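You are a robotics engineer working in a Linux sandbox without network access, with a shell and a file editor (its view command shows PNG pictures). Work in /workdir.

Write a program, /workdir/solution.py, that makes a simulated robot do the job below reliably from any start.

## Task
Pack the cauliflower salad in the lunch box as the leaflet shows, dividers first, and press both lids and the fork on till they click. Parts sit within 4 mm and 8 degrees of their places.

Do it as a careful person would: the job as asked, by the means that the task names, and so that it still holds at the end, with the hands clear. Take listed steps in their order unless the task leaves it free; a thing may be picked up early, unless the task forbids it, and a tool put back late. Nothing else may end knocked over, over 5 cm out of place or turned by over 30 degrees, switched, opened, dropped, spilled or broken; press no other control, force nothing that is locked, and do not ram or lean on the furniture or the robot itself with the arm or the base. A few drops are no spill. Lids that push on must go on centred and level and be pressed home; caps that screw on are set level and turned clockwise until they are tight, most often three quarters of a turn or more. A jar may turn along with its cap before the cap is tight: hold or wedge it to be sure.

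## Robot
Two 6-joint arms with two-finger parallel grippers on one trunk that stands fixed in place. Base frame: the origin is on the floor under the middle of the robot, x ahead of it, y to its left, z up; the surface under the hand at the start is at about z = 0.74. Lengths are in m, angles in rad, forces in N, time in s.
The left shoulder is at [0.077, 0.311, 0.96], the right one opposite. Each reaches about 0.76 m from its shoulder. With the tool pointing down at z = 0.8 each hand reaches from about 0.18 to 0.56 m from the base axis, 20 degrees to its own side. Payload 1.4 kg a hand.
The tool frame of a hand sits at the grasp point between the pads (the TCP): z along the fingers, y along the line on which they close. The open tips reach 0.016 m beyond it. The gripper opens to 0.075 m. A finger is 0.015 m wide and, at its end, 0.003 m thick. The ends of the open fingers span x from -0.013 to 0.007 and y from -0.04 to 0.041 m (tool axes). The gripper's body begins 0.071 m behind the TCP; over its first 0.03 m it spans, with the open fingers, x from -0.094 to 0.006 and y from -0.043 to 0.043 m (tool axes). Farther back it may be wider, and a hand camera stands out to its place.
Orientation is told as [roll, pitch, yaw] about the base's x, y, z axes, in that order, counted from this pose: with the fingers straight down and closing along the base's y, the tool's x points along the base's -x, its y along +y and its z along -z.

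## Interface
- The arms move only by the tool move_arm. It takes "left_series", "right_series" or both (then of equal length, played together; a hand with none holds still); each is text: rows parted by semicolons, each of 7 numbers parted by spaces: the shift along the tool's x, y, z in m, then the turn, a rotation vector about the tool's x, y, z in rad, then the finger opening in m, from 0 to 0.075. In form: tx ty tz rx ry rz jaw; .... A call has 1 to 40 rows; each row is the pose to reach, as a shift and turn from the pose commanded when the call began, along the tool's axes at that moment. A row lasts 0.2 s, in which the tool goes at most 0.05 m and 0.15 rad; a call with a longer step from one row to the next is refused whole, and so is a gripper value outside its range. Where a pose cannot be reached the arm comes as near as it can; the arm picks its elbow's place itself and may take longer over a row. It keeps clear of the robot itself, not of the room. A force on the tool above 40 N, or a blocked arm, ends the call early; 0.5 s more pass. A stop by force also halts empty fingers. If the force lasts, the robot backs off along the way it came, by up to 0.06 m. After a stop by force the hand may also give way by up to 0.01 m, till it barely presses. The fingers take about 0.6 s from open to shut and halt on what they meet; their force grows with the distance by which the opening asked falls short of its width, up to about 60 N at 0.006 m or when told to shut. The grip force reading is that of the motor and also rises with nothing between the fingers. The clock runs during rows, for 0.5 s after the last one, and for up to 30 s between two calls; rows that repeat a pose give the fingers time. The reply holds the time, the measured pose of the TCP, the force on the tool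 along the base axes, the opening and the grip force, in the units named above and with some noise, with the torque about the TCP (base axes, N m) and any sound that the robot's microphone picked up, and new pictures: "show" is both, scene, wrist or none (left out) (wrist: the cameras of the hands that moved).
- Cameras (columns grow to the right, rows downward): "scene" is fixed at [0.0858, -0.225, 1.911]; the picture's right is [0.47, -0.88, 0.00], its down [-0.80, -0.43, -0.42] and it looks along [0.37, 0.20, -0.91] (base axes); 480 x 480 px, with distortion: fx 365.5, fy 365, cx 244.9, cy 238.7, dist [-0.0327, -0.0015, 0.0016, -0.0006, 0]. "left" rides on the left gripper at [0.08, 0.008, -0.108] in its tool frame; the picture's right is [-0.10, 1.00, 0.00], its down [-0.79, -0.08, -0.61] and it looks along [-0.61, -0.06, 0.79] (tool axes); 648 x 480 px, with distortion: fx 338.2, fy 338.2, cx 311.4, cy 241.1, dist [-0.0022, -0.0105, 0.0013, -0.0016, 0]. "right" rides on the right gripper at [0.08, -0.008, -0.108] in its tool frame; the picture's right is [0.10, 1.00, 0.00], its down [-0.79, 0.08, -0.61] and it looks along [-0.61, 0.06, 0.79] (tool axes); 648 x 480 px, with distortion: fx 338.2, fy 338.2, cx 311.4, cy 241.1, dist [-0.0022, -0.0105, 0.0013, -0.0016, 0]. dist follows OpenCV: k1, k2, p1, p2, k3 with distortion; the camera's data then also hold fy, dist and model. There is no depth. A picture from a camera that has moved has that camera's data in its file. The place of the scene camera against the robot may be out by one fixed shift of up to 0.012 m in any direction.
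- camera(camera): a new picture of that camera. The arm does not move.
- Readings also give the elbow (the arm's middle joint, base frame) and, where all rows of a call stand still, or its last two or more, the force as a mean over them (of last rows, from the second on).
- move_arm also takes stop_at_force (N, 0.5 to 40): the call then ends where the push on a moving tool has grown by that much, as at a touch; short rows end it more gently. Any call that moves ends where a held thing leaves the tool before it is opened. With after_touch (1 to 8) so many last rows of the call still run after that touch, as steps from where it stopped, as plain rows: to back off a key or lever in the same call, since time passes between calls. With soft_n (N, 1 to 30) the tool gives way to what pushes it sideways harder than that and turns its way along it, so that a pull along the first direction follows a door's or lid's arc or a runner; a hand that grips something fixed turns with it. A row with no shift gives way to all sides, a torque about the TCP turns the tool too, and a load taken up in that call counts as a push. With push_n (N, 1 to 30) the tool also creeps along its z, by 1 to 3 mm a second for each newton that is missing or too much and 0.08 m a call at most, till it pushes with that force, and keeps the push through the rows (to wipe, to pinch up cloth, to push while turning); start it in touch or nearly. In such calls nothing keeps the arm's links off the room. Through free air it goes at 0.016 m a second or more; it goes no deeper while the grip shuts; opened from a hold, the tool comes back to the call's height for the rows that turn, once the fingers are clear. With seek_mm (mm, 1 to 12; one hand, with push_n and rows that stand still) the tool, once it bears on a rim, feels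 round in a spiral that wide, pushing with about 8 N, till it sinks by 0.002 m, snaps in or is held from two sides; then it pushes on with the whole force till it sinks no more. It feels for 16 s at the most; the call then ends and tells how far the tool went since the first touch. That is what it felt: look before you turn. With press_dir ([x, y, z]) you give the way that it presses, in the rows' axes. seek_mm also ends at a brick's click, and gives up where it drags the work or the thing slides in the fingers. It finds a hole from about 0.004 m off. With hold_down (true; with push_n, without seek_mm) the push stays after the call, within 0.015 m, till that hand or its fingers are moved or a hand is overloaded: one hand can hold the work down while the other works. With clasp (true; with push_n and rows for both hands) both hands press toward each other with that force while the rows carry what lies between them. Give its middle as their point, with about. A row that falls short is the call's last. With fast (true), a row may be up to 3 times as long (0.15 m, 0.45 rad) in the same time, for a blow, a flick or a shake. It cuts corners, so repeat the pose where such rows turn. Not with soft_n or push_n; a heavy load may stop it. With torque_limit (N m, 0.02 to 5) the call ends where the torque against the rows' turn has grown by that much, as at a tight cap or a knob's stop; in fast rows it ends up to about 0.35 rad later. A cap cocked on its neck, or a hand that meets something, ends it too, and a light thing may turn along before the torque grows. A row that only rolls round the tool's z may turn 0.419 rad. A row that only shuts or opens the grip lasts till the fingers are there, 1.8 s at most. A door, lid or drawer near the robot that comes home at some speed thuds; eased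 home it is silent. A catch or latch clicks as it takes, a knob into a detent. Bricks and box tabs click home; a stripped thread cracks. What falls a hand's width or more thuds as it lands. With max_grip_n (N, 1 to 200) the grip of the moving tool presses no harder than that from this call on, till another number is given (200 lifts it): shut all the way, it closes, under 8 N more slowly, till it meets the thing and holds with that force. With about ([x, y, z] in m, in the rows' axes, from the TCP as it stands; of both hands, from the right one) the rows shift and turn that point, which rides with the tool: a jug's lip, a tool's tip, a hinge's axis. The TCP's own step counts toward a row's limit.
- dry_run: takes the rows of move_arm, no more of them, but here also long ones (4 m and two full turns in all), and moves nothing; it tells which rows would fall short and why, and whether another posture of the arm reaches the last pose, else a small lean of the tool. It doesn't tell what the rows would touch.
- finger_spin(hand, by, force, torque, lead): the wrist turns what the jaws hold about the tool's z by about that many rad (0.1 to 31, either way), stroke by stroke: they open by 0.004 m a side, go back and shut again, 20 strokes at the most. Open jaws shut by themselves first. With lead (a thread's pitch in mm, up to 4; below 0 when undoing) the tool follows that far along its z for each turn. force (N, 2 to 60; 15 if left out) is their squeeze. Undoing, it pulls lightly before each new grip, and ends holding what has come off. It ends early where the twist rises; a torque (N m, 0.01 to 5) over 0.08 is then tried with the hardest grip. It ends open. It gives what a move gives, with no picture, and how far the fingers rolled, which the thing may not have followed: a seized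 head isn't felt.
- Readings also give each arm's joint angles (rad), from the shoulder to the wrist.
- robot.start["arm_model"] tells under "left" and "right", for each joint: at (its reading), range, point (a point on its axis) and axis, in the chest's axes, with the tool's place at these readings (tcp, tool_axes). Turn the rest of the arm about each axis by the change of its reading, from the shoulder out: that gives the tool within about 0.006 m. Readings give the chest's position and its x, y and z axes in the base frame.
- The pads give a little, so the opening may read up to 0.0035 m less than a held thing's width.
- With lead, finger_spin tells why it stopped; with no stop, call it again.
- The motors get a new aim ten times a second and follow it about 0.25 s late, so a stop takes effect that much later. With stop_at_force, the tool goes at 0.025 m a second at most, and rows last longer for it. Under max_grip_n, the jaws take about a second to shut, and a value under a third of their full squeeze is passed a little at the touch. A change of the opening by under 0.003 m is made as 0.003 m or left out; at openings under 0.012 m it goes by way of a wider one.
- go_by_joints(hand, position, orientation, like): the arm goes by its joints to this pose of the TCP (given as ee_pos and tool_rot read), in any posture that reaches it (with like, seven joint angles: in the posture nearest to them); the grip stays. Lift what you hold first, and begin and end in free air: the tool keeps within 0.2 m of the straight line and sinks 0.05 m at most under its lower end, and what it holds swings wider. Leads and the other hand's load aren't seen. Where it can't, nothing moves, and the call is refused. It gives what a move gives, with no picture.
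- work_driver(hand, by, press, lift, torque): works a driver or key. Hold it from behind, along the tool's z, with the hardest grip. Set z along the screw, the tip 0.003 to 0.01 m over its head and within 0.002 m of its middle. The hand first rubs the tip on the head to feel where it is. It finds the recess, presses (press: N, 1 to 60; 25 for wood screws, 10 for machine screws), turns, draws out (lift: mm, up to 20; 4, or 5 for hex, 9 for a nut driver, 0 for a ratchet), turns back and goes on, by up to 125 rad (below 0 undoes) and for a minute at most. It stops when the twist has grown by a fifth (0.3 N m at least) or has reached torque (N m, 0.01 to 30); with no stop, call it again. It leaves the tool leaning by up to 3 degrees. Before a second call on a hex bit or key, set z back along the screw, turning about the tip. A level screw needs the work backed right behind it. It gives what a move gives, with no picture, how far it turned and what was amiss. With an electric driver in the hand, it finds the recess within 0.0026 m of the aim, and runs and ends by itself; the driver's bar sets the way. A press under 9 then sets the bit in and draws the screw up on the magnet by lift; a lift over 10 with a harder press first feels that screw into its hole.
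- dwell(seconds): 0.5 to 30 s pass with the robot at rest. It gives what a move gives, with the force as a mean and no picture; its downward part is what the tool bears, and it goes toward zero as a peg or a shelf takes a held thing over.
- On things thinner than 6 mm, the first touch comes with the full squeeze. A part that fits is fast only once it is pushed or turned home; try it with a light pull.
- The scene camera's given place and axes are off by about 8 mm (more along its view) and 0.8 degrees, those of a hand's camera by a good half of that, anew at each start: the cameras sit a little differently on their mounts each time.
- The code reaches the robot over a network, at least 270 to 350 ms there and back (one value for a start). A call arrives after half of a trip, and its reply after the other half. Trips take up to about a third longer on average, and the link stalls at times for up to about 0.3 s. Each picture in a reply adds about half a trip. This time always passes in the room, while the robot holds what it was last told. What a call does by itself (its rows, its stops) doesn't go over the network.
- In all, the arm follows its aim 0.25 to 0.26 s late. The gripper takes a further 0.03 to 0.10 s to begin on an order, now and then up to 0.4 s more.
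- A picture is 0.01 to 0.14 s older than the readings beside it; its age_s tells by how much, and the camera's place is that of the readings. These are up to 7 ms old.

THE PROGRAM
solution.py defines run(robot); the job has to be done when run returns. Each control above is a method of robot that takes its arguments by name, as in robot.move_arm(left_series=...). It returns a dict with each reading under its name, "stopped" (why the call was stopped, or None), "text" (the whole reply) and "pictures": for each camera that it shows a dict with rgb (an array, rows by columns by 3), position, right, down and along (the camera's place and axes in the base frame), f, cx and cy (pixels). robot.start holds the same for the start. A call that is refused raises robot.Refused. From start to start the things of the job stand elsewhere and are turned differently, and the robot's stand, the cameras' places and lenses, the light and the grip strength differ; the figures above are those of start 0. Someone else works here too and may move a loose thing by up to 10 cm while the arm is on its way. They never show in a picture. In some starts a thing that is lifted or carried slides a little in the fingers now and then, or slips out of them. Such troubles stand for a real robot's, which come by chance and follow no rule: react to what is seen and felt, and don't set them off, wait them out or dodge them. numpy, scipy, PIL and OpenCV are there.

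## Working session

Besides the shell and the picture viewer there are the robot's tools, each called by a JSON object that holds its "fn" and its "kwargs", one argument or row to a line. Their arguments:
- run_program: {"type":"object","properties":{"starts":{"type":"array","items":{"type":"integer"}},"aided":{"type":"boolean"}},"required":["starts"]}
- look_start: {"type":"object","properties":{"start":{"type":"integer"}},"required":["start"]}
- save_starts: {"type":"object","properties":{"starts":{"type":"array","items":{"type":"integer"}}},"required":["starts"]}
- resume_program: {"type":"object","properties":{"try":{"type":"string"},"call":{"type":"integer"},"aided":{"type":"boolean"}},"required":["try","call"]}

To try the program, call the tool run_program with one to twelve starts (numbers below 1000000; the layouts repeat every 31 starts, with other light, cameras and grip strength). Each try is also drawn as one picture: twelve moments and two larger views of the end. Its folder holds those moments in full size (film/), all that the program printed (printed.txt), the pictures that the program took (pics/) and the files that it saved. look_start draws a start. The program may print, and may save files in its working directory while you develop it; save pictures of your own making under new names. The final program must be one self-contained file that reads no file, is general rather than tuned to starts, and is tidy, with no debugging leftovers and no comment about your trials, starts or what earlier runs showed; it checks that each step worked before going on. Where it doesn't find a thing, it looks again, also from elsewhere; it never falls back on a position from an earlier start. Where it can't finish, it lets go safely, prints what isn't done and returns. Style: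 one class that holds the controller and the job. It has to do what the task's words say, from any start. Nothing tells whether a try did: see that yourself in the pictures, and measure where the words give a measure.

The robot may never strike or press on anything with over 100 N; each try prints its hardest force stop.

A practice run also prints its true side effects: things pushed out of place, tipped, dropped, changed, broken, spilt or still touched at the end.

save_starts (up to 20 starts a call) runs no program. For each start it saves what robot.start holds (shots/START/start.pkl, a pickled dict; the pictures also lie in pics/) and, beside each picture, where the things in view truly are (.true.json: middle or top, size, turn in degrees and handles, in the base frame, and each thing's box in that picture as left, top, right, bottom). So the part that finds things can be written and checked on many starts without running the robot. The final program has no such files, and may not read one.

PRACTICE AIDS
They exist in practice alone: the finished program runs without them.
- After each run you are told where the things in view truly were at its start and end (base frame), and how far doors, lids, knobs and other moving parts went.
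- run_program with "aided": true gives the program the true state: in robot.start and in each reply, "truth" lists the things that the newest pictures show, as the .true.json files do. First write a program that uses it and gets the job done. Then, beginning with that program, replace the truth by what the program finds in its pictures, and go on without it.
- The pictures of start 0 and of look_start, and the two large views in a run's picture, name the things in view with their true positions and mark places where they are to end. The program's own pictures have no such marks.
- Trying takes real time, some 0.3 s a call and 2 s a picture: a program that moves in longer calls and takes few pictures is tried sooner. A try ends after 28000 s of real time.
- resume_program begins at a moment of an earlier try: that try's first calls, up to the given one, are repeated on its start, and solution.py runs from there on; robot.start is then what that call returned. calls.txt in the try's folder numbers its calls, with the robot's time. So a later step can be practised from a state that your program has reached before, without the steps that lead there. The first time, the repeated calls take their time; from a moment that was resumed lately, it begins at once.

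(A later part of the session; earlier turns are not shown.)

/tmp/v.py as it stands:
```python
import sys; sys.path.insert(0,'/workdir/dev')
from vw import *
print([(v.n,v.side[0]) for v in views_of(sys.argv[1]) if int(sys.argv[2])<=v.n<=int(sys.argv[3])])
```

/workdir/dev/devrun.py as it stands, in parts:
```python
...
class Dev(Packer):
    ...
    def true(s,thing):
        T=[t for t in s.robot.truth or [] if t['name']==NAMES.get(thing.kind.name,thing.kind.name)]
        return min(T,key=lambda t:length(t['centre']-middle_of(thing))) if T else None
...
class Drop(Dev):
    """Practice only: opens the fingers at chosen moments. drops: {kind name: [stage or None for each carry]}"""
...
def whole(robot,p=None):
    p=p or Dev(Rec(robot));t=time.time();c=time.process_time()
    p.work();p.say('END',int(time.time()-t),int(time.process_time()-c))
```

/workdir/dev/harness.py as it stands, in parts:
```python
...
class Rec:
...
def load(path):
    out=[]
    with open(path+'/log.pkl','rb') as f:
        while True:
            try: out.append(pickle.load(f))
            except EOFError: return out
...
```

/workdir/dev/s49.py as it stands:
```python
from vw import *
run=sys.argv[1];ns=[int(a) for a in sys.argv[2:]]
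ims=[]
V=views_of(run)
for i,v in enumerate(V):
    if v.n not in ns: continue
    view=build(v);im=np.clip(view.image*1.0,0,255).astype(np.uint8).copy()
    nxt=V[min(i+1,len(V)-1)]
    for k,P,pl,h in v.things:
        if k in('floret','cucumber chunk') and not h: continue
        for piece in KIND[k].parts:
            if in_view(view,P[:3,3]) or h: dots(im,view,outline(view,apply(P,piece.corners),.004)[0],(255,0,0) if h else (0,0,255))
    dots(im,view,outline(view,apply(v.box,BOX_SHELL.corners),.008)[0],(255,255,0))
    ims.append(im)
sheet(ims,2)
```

```bash
cd /workdir; head -60 runs/026_start34/printed.txt | cut -c1-200; grep -A14 "PICK fork" runs/025_start3[456]/printed.txt | cut -c6-200
```

```text
578 DONE divider
578 INSPECT 6
585   confirm floret 3 sc0.97 seen0.87 d [-0.2, -0.1, 0.0] est[0.1, -1.8, 0.1] t0 TRUE[0.3, -1.6, 0.3] t0
585   confirm floret 3 sc0.94 seen0.91 d [-0.0, -0.1, -0.1] est[-0.8, -2.4, -0.1] t0 TRUE[-1.2, -2.1, 0.3] t0
585   confirm floret 3 sc0.99 seen1.00 d [-0.1, -0.0, 0.0] est[-0.9, -0.7, 0.0] t0 TRUE[-1.1, 0.1, 0.3] t0
585   confirm floret 3 sc0.91 seen0.84 d [-0.0, -0.1, -0.0] est[1.7, -0.0, -0.0] t0 TRUE[0.7, -0.2, 0.3] t0
585   confirm floret 3 sc0.93 seen0.98 d [-0.0, 0.0, -0.1] est[-0.1, -1.1, -0.1] t0 TRUE[0.1, -1.0, 0.3] t0
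585   confirm floret 3 sc0.97 seen0.91 d [-0.1, -0.1, 0.0] est[-0.6, -1.3, 0.1] t0 TRUE[-0.7, -0.9, 0.3] t0
585 DONE floret
585 INSPECT 3
591   confirm cucumber 3 sc0.84 seen0.86 d [0.2, 0.1, -0.3] est[-1.2, 0.4, -0.3] t0 TRUE[-1.0, 0.2, -0.0] t0
591   confirm cucumber 3 sc0.83 seen0.87 d [-0.1, 0.2, -0.1] est[0.5, 0.4, -0.1] t1 TRUE[0.5, -0.1, -0.0] t0
591   confirm cucumber 3 sc0.83 seen0.94 d [0.2, 0.1, -0.3] est[-0.3, -0.3, -0.3] t1 TRUE[-0.2, 0.1, -0.0] t0
591 DONE cucumber chunk
591 DONE corn cup
591 DONE dressing pot
591 PICK dressing pot lid [0.297 0.061] right cost0.2 direct
593   confirm dressing 1 sc0.99 seen1.00 d [-0.0, 1.2, 0.7] e[-0.4, 1.3, 0.8] t0/0
601   down [-0.6, -0.8, -1.4] [-0.7, 0.7, -0.3] att [135.0, 0.0, 0.0] F [-1.0, -1.0, 2.0]
605   grip sc0.94 seen0.76 w 51.5 d [1.4, 0.0, -0.8] [0.0, -0.2, 0.0] e[0.5, -0.9, 0.3] t0/1
605   confirm dressing 1 sc0.67 seen0.60 d [-0.0, -0.6, -0.2] est[0.3, -1.9, -0.5] t0 TRUE[-0.3, -0.5, -0.3] t0
605 *** DROP dressing pot lid hover [ 0.466 -0.193  0.841]
608   PUT FAILED
608 STUDY dressing pot lid [ 0.467 -0.194]
614   studied [0.32, 0.91] e[1.1, 0.2, 5.5] t10/0
614 PICK dressing pot lid [ 0.467 -0.19 ] right cost0.6 direct
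616   confirm dressing 1 sc0.72 seen1.00 d [0.5, 0.6, -2.0] est[0.5, 0.4, 3.2] t10 TRUE[-0.4, -0.5, 1.0] t0
625   down [-1.3, -0.5, -1.5] [1.1, 0.0, -0.4] att [41.0, 13.0, 5.0] F [5.0, 1.0, -2.0]
629   grip sc0.12 seen0.76 w 51.5 d [1.0, -0.1, 1.1] [0.0, -1.0, 0.0] e[1.0, -0.9, 1.1] t0/10
629   confirm dressing 1 sc0.85 seen1.00 d [-0.2, 2.1, -0.0] est[-0.1, 0.2, -0.5] t0 TRUE[-0.9, 0.3, -0.3] t0
636   confirm dressing 1 sc0.28 seen0.23 d [-1.4, 1.0, -0.0] est[-1.6, 1.1, -0.5] t0 TRUE[-0.2, 0.6, -0.3] t0
638   down [1.2, -0.1, 1.1] [1.6, -0.4, 0.0] att [-66.0, 24.0, -1.0] F [4.0, 1.0, 6.0]
638   let go est[-0.3, 1.6, 1.0] t1 F [4.0, 1.0, 6.0]
640 PRESS dressing pot lid
643   confirm dressing 1 sc0.74 seen1.00 d [2.8, 0.7, -0.8] est[1.2, 2.2, -0.8] t0 TRUE[0.7, 0.6, 1.0] t0
651   down [1.0, 0.2, 2.6] [-0.8, -0.2, 0.0] att [69.0, 6.0, 0.0] F [-4.0, -2.0, 4.0]
   ! 657 move_arm ['heard: snap']
659   pressed 19 True
659 DONE dressing pot lid
659 INSPECT 6
665   confirm floret 3 sc0.94 seen0.90 d [0.2, 0.1, -0.1] est[0.2, -1.7, -0.1] t0 TRUE[0.4, -1.6, 0.3] t0
665   confirm floret 3 sc0.93 seen0.93 d [-0.1, 0.0, -0.1] est[-0.8, -2.4, -0.3] t0 TRUE[-1.1, -2.1, 0.3] t0
665   confirm floret 3 sc0.98 seen0.95 d [-0.1, -0.0, -0.0] est[-0.9, -0.7, -0.0] t0 TRUE[-1.1, 0.1, 0.3] t0
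665   confirm floret 3 sc0.93 seen0.89 d [-0.1, 0.1, -0.1] est[1.5, 0.1, -0.1] t0 TRUE[0.8, -0.1, 0.3] t0
665   confirm floret 3 sc0.93 seen0.97 d [0.0, 0.0, -0.1] est[-0.1, -1.0, -0.2] t0 TRUE[0.1, -1.0, 0.3] t0
665   confirm floret 3 sc0.94 seen0.88 d [-0.1, 0.1, 0.0] est[-0.6, -1.2, 0.1] t0 TRUE[-0.6, -0.9, 0.3] t0
665 DONE floret
665 INSPECT 3
671   confirm cucumber 3 sc0.83 seen0.85 d [0.1, 0.0, 0.0] est[-1.2, 0.4, -0.3] t0 TRUE[-1.0, 0.3, -0.0] t0
671   confirm cucumber 3 sc0.83 seen0.87 d [0.0, 0.1, -0.1] est[0.5, 0.5, -0.1] t1 TRUE[0.5, -0.1, -0.0] t0
671   confirm cucumber 3 sc0.85 seen0.94 d [0.1, -0.0, 0.1] est[-0.3, -0.4, -0.2] t1 TRUE[-0.2, 0.1, -0.0] t0
671 DONE cucumber chunk
671 PICK lunch box lid [ 0.523 -0.446] right cost0.0 direct
673   confirm lunch bo 1 sc1.00 seen0.74 d [0.3, -1.0, -0.7] e[1.6, -2.5, -0.2] t0/0
679   down [0.9, -0.1, 0.3] [-0.7, -0.3, -0.1] att [-2.0, 15.0, -0.0] F [1.0, -1.0, 2.0]
683   grip sc0.99 seen0.50 w 59.7 d [1.2, 0.4, -0.3] [-0.4, 0.1, 0.2] e[1.8, 0.5, -1.2] t0/1
683 *** DROP lunch box lid hover [ 0.434 -0.107  0.847]
686   PUT FAILED
686 STUDY lunch box lid [ 0.434 -0.107]
692   studied [0.11, 0.89] e[1.6, -0.6, -1.4] t2/3
025_start34/printed.txt:688 PICK fork [ 0.312 -0.097] right cost0.3 direct
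025_start34/printed.txt-690   confirm fork 1 sc0.99 seen0.54 d [0.8, -0.2, -0.4] 
025_start34/printed.txt-697   down [-0.2, -0.1, 1.9] [-0.2, -0.4, -0.3] att [90.0, -0.0, -0.0] F [4.0, 4.0, -2.0]
025_start34/printed.txt-701   grip sc0.99 seen0.38 w 13.3 d [-0.1, 0.0, 1.2] [-0.0, -0.2, -0.1] 
025_start34/printed.txt-706   down [-0.4, 0.1, 0.5] [0.3, 0.0, 0.0] att [84.0, -0.0, 0.0] F [0.0, 1.0, 3.0]
025_start34/printed.txt-706   let go est[-0.4, 0.2, 1.2] t0 F [0.0, 1.0, 3.0]
025_start34/printed.txt-708 INSPECT 1
025_start34/printed.txt-714   confirm fork 3 sc0.87 seen0.79 d [0.9, 0.4, -0.2] est[0.6, 0.5, -0.2] t2
025_start34/printed.txt-714 PRESS fork
025_start34/printed.txt-717   confirm fork 1 sc0.88 seen0.60 d [-0.5, -0.9, -0.2] est[0.3, -0.4, -0.3] t1
025_start34/printed.txt-723   down [0.7, 0.6, 4.3] [-1.6, -0.9, 0.7] att [84.0, 6.0, -0.0] F [4.0, 3.0, 7.0]
025_start34/printed.txt-   ! 724 move_arm ['heard: snap']
025_start34/printed.txt-726   pressed 4 True
025_start34/printed.txt-726 DONE fork
025_start34/printed.txt-The lunch box is packed and shut, with the fork on it.

025_start35/printed.txt:629 PICK fork [ 0.291 -0.002] right cost3.1 [ 0.28 -0.18]
025_start35/printed.txt-631   confirm fork 1 sc0.92 seen0.95 d [-0.9, 4.2, 0.3] 
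025_start35/printed.txt-638   down [-1.1, 0.1, -0.1] [0.8, 0.9, -0.3] att [100.0, 0.0, 0.0] F [0.0, -0.0, 3.0]
025_start35/printed.txt-642   grip sc0.76 seen0.34 w 13.3 d [-0.6, -0.0, -1.1] [-0.0, -0.2, 0.1] 
025_start35/printed.txt-646   down [-0.8, -0.4, -0.3] [-0.1, 0.5, -0.2] att [90.0, 1.0, -0.0] F [-1.0, 0.0, 3.0]
025_start35/printed.txt-649   confirm fork 1 sc0.93 seen0.96 d [-0.1, -0.2, -0.1] 
025_start35/printed.txt:649 PICK fork [ 0.279 -0.18 ] right cost0.5 direct
025_start35/printed.txt-652   confirm fork 1 sc1.00 seen0.47 d [-0.2, -0.4, -0.2] 
025_start35/printed.txt-662   down [3.5, 0.2, 4.1] [0.0, -1.4, -0.3] att [-90.0, 7.0, -0.0] F [3.0, 0.0, -3.0]
025_start35/printed.txt-667   grip sc1.00 seen0.37 w 12.9 d [0.4, -0.3, 1.6] [-0.0, -0.2, -0.2] 
025_start35/printed.txt-672   down [-0.2, -0.2, 1.4] [0.1, 0.4, -0.0] att [93.0, 7.0, -0.0] F [-1.0, -1.0, 3.0]
025_start35/printed.txt-672   let go est[-0.4, -0.2, 2.3] t0 F [-1.0, -1.0, 3.0]
025_start35/printed.txt-674 INSPECT 1
025_start35/printed.txt-680   confirm fork 3 sc0.84 seen0.79 d [0.3, 0.4, 0.2] est[0.1, 0.4, 0.2] t2
025_start35/printed.txt-680 PRESS fork
025_start35/printed.txt-683   confirm fork 1 sc0.90 seen0.65 d [-0.3, -0.4, 0.1] est[-0.2, 0.1, 0.3] t2
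025_start35/printed.txt-691   down [-0.1, -0.3, 4.2] [-1.3, -0.9, -0.2] att [93.0, 9.0, 0.0] F [3.0, 2.0, 7.0]
025_start35/printed.txt-   ! 694 move_arm ['heard: snap']
025_start35/printed.txt-696   pressed 10 True
025_start35/printed.txt-696 DONE fork
025_start35/printed.txt-The lunch box is packed and shut, with the fork on it.

025_start36/printed.txt:696 PICK fork [ 0.308 -0.16 ] right cost0.1 direct
025_start36/printed.txt-698   confirm fork 1 sc1.00 seen0.55 d [0.0, -0.2, 0.0] 
025_start36/printed.txt-707   down [0.0, -0.0, 1.5] [-0.8, -0.2, -0.5] att [81.0, 0.0, -0.0] F [-0.0, -1.0, 3.0]
025_start36/printed.txt-711   grip sc1.00 seen0.40 w 13.2 d [-0.3, -0.1, 1.7] [-0.0, -0.1, -0.1] 
025_start36/printed.txt-720   down [-0.4, -0.7, 0.1] [-0.4, -0.2, -0.2] att [91.0, -1.0, 0.0] F [-2.0, -1.0, 4.0]
025_start36/printed.txt-720   let go est[-0.6, -0.8, 1.5] t0 F [-2.0, -1.0, 4.0]
025_start36/printed.txt-722 INSPECT 1
025_start36/printed.txt-728   confirm fork 3 sc0.83 seen0.78 d [0.9, 0.2, -0.6] est[0.7, 0.3, -0.6] t2
025_start36/printed.txt-728 PRESS fork
025_start36/printed.txt-731   confirm fork 1 sc0.89 seen0.57 d [-0.4, -0.9, 0.1] est[0.2, -0.6, -0.5] t2
025_start36/printed.txt-739   down [1.3, 0.0, 4.2] [0.1, -0.6, -0.4] att [91.0, 6.0, 0.0] F [2.0, 2.0, 6.0]
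025_start36/printed.txt-   ! 743 move_arm ['heard: snap']
025_start36/printed.txt-745   pressed 13 True
025_start36/printed.txt-745 DONE fork
025_start36/printed.txt-The lunch box is packed and shut, with the fork on it.
```

View /workdir/runs/026_start34/film.png

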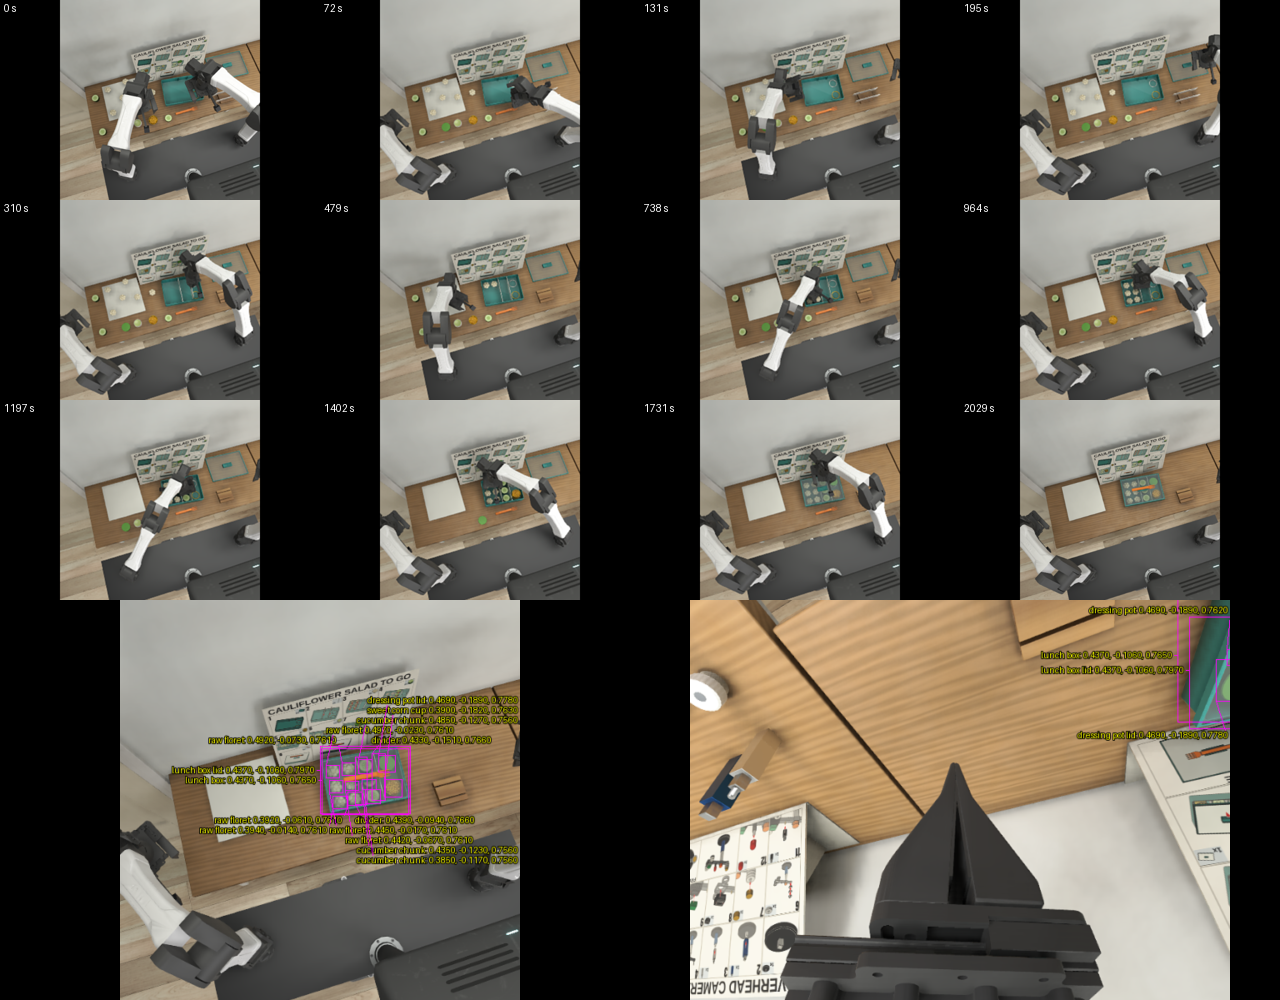

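```bash
cd /workdir; grep -h -E "fork|pressed" runs/02[0-4]*/printed.txt | grep -v "DONE\|Not done" | cut -c1-170 | tail -40; cat > /tmp/f.py <<'E'
import sys; sys.path.insert(0,'/workdir/dev')
from vw import *
for run in sorted(glob.glob('/workdir/runs/02*')):
    L=load(run);last=None
    for i,(a,b,r) in enumerate(L):
        T={t['name']:t for t in r.get('truth') or []}
        if 'picnic fork' in T and T['picnic fork']['centre'][2]>.8 and 'lunch box' in T: last=(i,T['picnic fork'],T['lunch box'])
    if last: print(run[-12:],last[0],last[1]['centre'],last[1]['yaw'],last[1]['size'],last[2]['centre'],last[2]['yaw'])
E
OMP_NUM_THREADS=1 python /tmp/f.py; python - <<'E'
import json,glob
for f in sorted(glob.glob('/workdir/shots/*/pics/*scene.true.json'))[:12]:
    d=json.load(open(f)); 
    L=d if isinstance(d,list) else d.get('things',d)
    print(f.split('/')[3],[t for t in L if 'fork' in t['name']])
E
```

```text
669   pressed 34 False
723   pressed 16 True
729 PICK fork [ 0.272 -0.247] right cost1.3 direct
731   confirm fork 1 sc1.00 seen0.45 d [-0.7, -0.4, 0.5] 
776 truth {'name': 'picnic fork', 'centre': [0.279, 0.001, 0.746], 'size': [0.141, 0.023, 0.012], 'yaw': -91.0, 'tilt': 0, 'foot_top_z': [0.74, 0.752]}
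729 PICK fork [ 0.272 -0.247] right cost1.4 direct
731   confirm fork 1 sc0.99 seen0.43 d [-0.3, -0.2, 0.5] e[1.3, -1.2, -0.8] t0/0
767 PRESS fork
770   confirm fork 1 sc1.00 seen0.61 d [0.2, 2.4, 1.1] est[0.1, 2.4, 12.1] t0 TRUE[-0.8, -0.0, 13.0] t0
780   pressed 10 True
780 truth {'name': 'picnic fork', 'centre': [0.444, -0.082, 0.812], 'size': [0.141, 0.023, 0.012], 'yaw': -93.0, 'tilt': 0, 'foot_top_z': [0.806, 0.818]}
786   confirm fork 3 sc0.90 seen0.77 d [0.5, -1.1, -1.1] est[0.4, 1.4, 11.0] t1 TRUE[0.2, 0.0, 12.0] t0
786 truth {'name': 'picnic fork', 'centre': [0.444, -0.082, 0.812], 'size': [0.141, 0.023, 0.012], 'yaw': -93.0, 'tilt': 0, 'foot_top_z': [0.806, 0.818]}
903   pressed 10 True
961   pressed 19 True
961 PICK fork [0.333 0.019] left cost1.2 direct
963   confirm fork 1 sc0.87 seen0.86 d [-0.2, -1.1, -0.1] 
995   confirm fork 3 sc0.73 seen0.77 d [0.4, 0.0, 0.6] est[0.3, 0.1, 0.6] t1
995 PRESS fork
998   confirm fork 1 sc0.76 seen0.53 d [-0.2, -3.9, 0.2] est[0.2, -3.8, 0.7] t1
1010   pressed 16 True
The lunch box is packed and shut, with the fork on it.
/022_start40 39 [0.277, 0.002, 0.801] -91.0 [0.141, 0.023, 0.012] [0.443, -0.075, 0.765] -93.0
/023_start40 57 [0.444, -0.082, 0.812] -93.0 [0.141, 0.023, 0.012] [0.444, -0.076, 0.765] -93.0
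0 []
1 []
10 []
11 []
2 []
3 []
4 []
5 []
6 []
7 []
8 []
9 []
```

```bash
cd /workdir; cat > solution.py <<'E'
import sys; sys.path.insert(0,'/workdir/dev')
from devrun import *
def run(robot):
    p=Drop(Rec(robot));p.drops={'floret':['hover',None,None,0.85,None,'half',None,'rise',None,'hover'],'cucumber chunk':['hover',None,0.9,None,'rise',None,'half'],'lunch box lid':[0.7],'fork':[0.8]}
    whole(robot,p)
E
```

```text
(no output)
```

{"fn": "run_program", "kwargs": {
  "starts": [37],
  "aided": true
}}

```text
start 37: the program ran to its end; ended at 714 s after 294 calls; force stops 0; side effects: none; picture: runs/027_start37/film.png
truly, at the start (base frame, m): lunch box middle [0.503, -0.028, 0.765], turned -90.0 degrees; divider middle [0.37, -0.288, 0.767], turned -106.0 degrees; divider middle [0.412, -0.3, 0.767], turned -106.0 degrees; raw floret middle [0.519, 0.147, 0.757], turned 176.0 degrees; raw floret middle [0.523, 0.408, 0.765], turned -91.0 degrees; raw floret middle [0.624, 0.383, 0.765], turned 4.0 degrees; raw floret middle [0.333, 0.22, 0.757], turned -58.0 degrees; raw floret middle [0.556, 0.481, 0.757], turned -166.0 degrees; raw floret middle [0.341, 0.153, 0.757], turned -92.0 degrees; cucumber chunk middle [0.41, 0.467, 0.752], turned 3.0 degrees; cucumber chunk middle [0.61, 0.302, 0.76], turned -89.0 degrees; cucumber chunk middle [0.677, 0.253, 0.758], turned 116.0 degrees; sweet corn cup middle [0.417, 0.142, 0.759], turned -59.0 degrees; dressing pot middle [0.365, 0.296, 0.758], turned -157.0 degrees; dressing pot lid middle [0.365, 0.373, 0.746], turned 2.0 degrees; lunch box lid middle [0.555, -0.399, 0.754], turned -94.0 degrees
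truly, at the end (base frame, m): lunch box middle [0.515, -0.021, 0.765], turned -95.0 degrees; divider middle [0.511, -0.067, 0.766], turned 175.0 degrees; divider middle [0.515, -0.01, 0.766], turned 175.0 degrees; raw floret middle [0.581, 0.069, 0.761], turned -147.0 degrees; raw floret middle [0.523, 0.408, 0.765], turned -91.0 degrees; raw floret middle [0.624, 0.383, 0.765], turned 4.0 degrees; raw floret middle [0.333, 0.22, 0.757], turned -58.0 degrees; raw floret middle [0.556, 0.481, 0.757], turned -166.0 degrees; raw floret middle [0.341, 0.153, 0.757], turned -92.0 degrees; cucumber chunk middle [0.41, 0.467, 0.752], turned 3.0 degrees; cucumber chunk middle [0.61, 0.302, 0.76], turned -89.0 degrees; cucumber chunk middle [0.677, 0.253, 0.758], turned 116.0 degrees; sweet corn cup middle [0.417, 0.142, 0.759], turned -59.0 degrees; dressing pot middle [0.365, 0.296, 0.758], turned -157.0 degrees; dressing pot lid middle [0.365, 0.373, 0.746], turned 2.0 degrees; lunch box lid middle [0.555, -0.399, 0.754], turned -94.0 degrees
ght cost7.0 direct
238   confirm floret 1 sc0.95 seen0.77 d [0.0, 0.1, 0.1] est[7.5, 5.5, 0.6] t0 TRUE[8.8, 5.2, 0.3] t0
247   down [5.4, 4.7, 16.9] [1.4, -1.6, -0.2] att [-62.0, 7.0, 26.0] F [5.0, 3.0, 6.0]
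249   PICK FAILED w 44.2
249 STUDY floret [0.563 0.066]
256   studied [0.82, 0.28, 0.27, 0.24, 0.21, 0.19, 0.35, 0.57, 0.38] e[-0.1, -1.5, 0.1] t0/0
256 PICK floret [0.574 0.07 ] left cost10.5 direct
258   confirm floret 1 sc0.86 seen0.71 d [0.2, -0.1, 0.0] est[7.9, 5.2, 0.1] t0 TRUE[7.9, 5.5, 0.3] t0
266   down [8.7, -3.2, 6.7] [-0.6, -2.8, -0.2] att [-48.0, 30.0, 26.0] F [3.0, -3.0, 6.0]
268   PICK FAILED w 63.8
268 STUDY floret [0.571 0.073]
274   studied [0.72, 0.16, 0.25, 0.22, 0.21, 0.19, 0.35, 0.57, 0.36] e[-1.6, -1.1, -0.2] t0/0
274 PICK floret [0.579 0.068] left cost10.5 direct
276   confirm floret 1 sc0.89 seen0.70 d [-0.2, 0.2, -0.0] est[7.5, 5.5, 0.5] t0 TRUE[8.8, 5.7, 0.3] t0
285   down [3.7, -1.3, 20.7] [-0.2, -1.8, 0.8] att [-50.0, 30.0, 26.0] F [-7.0, 2.0, 10.0]
287   PICK FAILED w 45.6
287 STUDY floret [0.578 0.072]
293   studied [0.77, 0.26, 0.25, 0.31, 0.23, 0.19, 0.44, 0.53, 0.48] e[-1.9, -1.2, -0.1] t0/0
293 NO PLAN floret [0.579 0.068 0.744] 0.0
293 NO PLAN floret [0.579 0.068 0.744] 0.0
293 NO PLAN floret [0.579 0.068 0.744] 0.0
293 NO PLAN floret [0.579 0.068 0.744] 0.0
293 NO PLAN floret [0.579 0.068 0.744] 0.0
293 NO PLAN floret [0.579 0.068 0.744] 0.0
293 NO PLAN floret [0.579 0.068 0.744] 0.0
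293 NO PLAN floret [0.579 0.068 0.744] 0.0
293 NO PLAN floret [0.579 0.068 0.744] 0.0
293 NO PLAN floret [0.579 0.068 0.744] 0.0
293 NO PLAN floret [0.579 0.068 0.744] 0.0
293 NO PLAN floret [0.579 0.068 0.744] 0.0
293 NO PLAN floret [0.579 0.068 0.744] 0.0
293 NO PLAN floret [0.579 0.068 0.744] 0.0
293 NO PLAN floret [0.579 0.068 0.744] 0.0
293 NO PLAN floret [0.579 0.068 0.744] 0.0
293 NO PLAN floret [0.579 0.068 0.744] 0.0
293 NO PLAN floret [0.579 0.068 0.744] 0.0
293 NO PLAN floret [0.579 0.068 0.744] 0.0
293 NO PLAN floret [0.579 0.068 0.744] 0.0
293 NO PLAN floret [0.579 0.068 0.744] 0.0
293 NO PLAN floret [0.579 0.068 0.744] 0.0
293 NO PLAN floret [0.579 0.068 0.744] 0.0
293 NO PLAN floret [0.579 0.068 0.744] 0.0
293 NO PLAN floret [0.579 0.068 0.744] 0.0
293 NO PLAN floret [0.579 0.068 0.744] 0.0
293 NO PLAN floret [0.579 0.068 0.744] 0.0
293 NO PLAN floret [0.579 0.068 0.744] 0.0
Stopped: a floret is not in its place
Not done: floret, cucumber chunk, corn cup, dressing pot, dressing pot lid, lunch box lid, fork
294 END 466 40
```

```bash
cd /workdir; head -64 runs/027_start37/printed.txt | cut -c1-200; OMP_NUM_THREADS=1 python /tmp/v.py 027_start37 130 260;  OMP_NUM_THREADS=1 python dev/s49.py 027_start37 $(OMP_NUM_THREADS=1 python /tmp/v.py 027_start37 145 165 | grep -o '[0-9]\+' | head -4)
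```

```text
52 SURVEY
71   missing [] unsure ['cucumber chunk']
71 PICK divider [ 0.413 -0.303] right cost0.0 direct
73   confirm divider 1 sc1.00 seen0.87 d [-1.0, 0.5, -0.0] e[-0.3, -2.2, 0.2] t0/0
80   down [-1.9, -0.1, -1.1] [0.6, 1.1, 0.1] att [74.0, 15.0, 0.0] F [-2.0, 1.0, 2.0]
84   grip sc0.92 seen0.40 w 2.2 d [0.3, 0.1, -0.0] [0.0, 0.0, 0.1] e[-0.4, -1.3, -1.2] t0/0
90   grip sc0.89 seen0.40 w 2.2 d [-0.2, -0.0, 0.2] [-0.0, -0.4, 0.1] e[-0.3, -1.4, 0.1] t0/1
98   down [0.2, -0.1, -0.3] [0.7, 0.1, 0.4] att [0.0, 15.0, -0.0] F [4.0, 3.0, 4.0]
98   let go est[0.1, 0.3, -0.3] t0 F [4.0, 3.0, 4.0]
101   confirm divider 1 sc1.00 seen0.77 d [-1.1, -0.5, -0.1] est[-1.1, -0.5, -0.1] t0 TRUE[0.1, -0.5, 0.0] t0
101 PICK divider [ 0.37  -0.291] right cost0.0 direct
103   confirm divider 1 sc0.97 seen0.92 d [-2.6, 1.0, -0.1] e[-0.4, -2.7, 0.2] t0/0
109   down [-0.4, -0.6, 0.8] [0.4, 0.0, -0.1] att [74.0, 7.0, 0.0] F [0.0, 0.0, 3.0]
113   grip sc0.92 seen0.40 w 2.2 d [0.2, 0.1, -0.1] [-0.0, 0.1, 0.1] e[-1.0, -0.8, -0.2] t0/0
119   grip sc0.92 seen0.41 w 2.2 d [0.0, -0.0, -0.2] [0.0, -0.0, 0.0] e[-0.4, -0.8, -0.5] t0/1
126   down [-1.3, 0.2, 1.8] [0.0, 0.1, 0.0] att [1.0, 8.0, 0.0] F [0.0, 0.0, 2.0]
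126   let go est[-1.4, 0.2, 1.7] t0 F [0.0, 0.0, 2.0]
129   confirm divider 1 sc1.00 seen0.79 d [-0.8, 0.4, -0.1] est[-0.8, 0.4, -0.1] t0 TRUE[0.7, 1.0, 0.0] t0
129 DONE divider
129 PICK floret [0.519 0.147] left cost2.5 direct
132   confirm floret 1 sc0.96 seen1.00 d [-0.0, 0.4, 0.1] e[-0.3, 0.4, -0.7] t0/0
143   down [-0.2, -0.7, 1.2] [0.1, 0.2, 0.0] att [-120.0, 15.0, 11.0] F [2.0, -0.0, 2.0]
147   grip sc0.67 seen0.68 w 37.0 d [0.5, -0.0, 0.3] [-0.0, -0.1, -0.0] e[-0.1, 0.0, -0.3] t0/0
147 *** DROP floret hover [0.55  0.065 0.814]
150   PUT FAILED
150 STUDY floret [0.55  0.064]
156   studied [0.62, 0.0, 0.18, 0.22, 0.19, 0.21, 0.26, 0.31, 0.39, 0.31] e[-0.7, -0.3, -0.7] t0/0
156 PICK floret [0.549 0.065] left cost3.2 direct
158   confirm floret 1 sc0.93 seen0.73 d [0.6, -0.0, 0.1] est[-1.4, 1.2, -0.3] t0 TRUE[-1.0, 1.2, 0.3] t0
167   down [4.0, -1.4, 20.9] [-0.0, -1.4, 0.4] att [-74.0, 15.0, 26.0] F [-3.0, 1.0, 5.0]
169   PICK FAILED w 45.1
169 STUDY floret [0.549 0.066]
175   studied [0.66, 0.21, 0.25, 0.18, 0.19, 0.25, 0.6, 0.42, 0.31] e[-1.1, -0.8, -0.6] t0/0
175 PICK floret [0.554 0.064] left cost5.1 direct
177   confirm floret 1 sc0.88 seen0.80 d [0.8, 0.0, 0.1] est[2.5, 0.9, 0.3] t0 TRUE[3.2, 1.0, 0.3] t0
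186   down [1.5, -0.6, 19.0] [-0.8, -0.6, -0.4] att [-59.0, 15.0, 26.0] F [-3.0, 1.0, 6.0]
188   PICK FAILED w 45.1
188 STUDY floret [0.554 0.065]
194   studied [0.66, 0.22, 0.23, 0.16, 0.19, 0.24, 0.59, 0.56, 0.39] e[-1.3, -0.5, -0.6] t0/0
194 PICK floret [0.558 0.063] right cost5.5 direct
197   confirm floret 1 sc0.92 seen1.00 d [0.6, -0.3, 0.1] est[3.6, -0.0, 0.1] t0 TRUE[5.2, -0.4, 0.3] t0
206   down [2.9, 3.2, 20.2] [1.2, -1.1, 0.7] att [-45.0, 15.0, 26.0] F [-2.0, -2.0, 5.0]
208   PICK FAILED w 44.2
208 STUDY floret [0.557 0.064]
215   studied [0.83, 0.16, 0.24, 0.23, 0.15, 0.18, 0.35, 0.54, 0.31] e[-2.3, -1.1, -0.4] t0/0
215 PICK floret [0.563 0.068] left cost7.6 direct
217   confirm floret 1 sc0.82 seen1.00 d [-0.1, -0.2, 0.0] est[6.6, 2.5, 0.5] t0 TRUE[9.0, 2.8, 0.3] t0
226   down [-0.6, 0.6, -1.2] [-0.0, -0.4, 0.3] att [-15.0, 30.0, 11.0] F [8.0, -5.0, -2.0]
229   PICK FAILED w 63.8
229 STUDY floret [0.562 0.069]
235   studied [0.63, 0.23, 0.25, 0.2, 0.21, 0.19, 0.36, 0.56, 0.37] e[-1.7, -1.3, -0.5] t0/0
235 PICK floret [0.563 0.065] right cost7.0 direct
238   confirm floret 1 sc0.95 seen0.77 d [0.0, 0.1, 0.1] est[7.5, 5.5, 0.6] t0 TRUE[8.8, 5.2, 0.3] t0
247   down [5.4, 4.7, 16.9] [1.4, -1.6, -0.2] att [-62.0, 7.0, 26.0] F [5.0, 3.0, 6.0]
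249   PICK FAILED w 44.2
249 STUDY floret [0.563 0.066]
256   studied [0.82, 0.28, 0.27, 0.24, 0.21, 0.19, 0.35, 0.57, 0.38] e[-0.1, -1.5, 0.1] t0/0
256 PICK floret [0.574 0.07 ] left cost10.5 direct
258   confirm floret 1 sc0.86 seen0.71 d [0.2, -0.1, 0.0] est[7.9, 5.2, 0.1] t0 TRUE[7.9, 5.5, 0.3] t0
266   down [8.7, -3.2, 6.7] [-0.6, -2.8, -0.2] att [-48.0, 30.0, 26.0] F [3.0, -3.0, 6.0]
268   PICK FAILED w 63.8
268 STUDY floret [0.571 0.073]
274   studied [0.72, 0.16, 0.25, 0.22, 0.21, 0.19, 0.35, 0.57, 0.36] e[-1.6, -1.1, -0.2] t0/0
274 PICK floret [0.579 0.068] left cost10.5 direct
[(132, 'l'), (147, 'l'), (152, 'l'), (154, 'l'), (156, 'l'), (158, 'l'), (171, 'l'), (173, 'l'), (175, 'l'), (177, 'l'), (190, 'l'), (192, 'l'), (194, 'l'), (197, 'r'), (211, 'l'), (213, 'l'), (215, 'l'), (217, 'l'), (231, 'l'), (233, 'l'), (235, 'l'), (238, 'r'), (252, 'l'), (254, 'l'), (256, 'l'), (258, 'l')]
```

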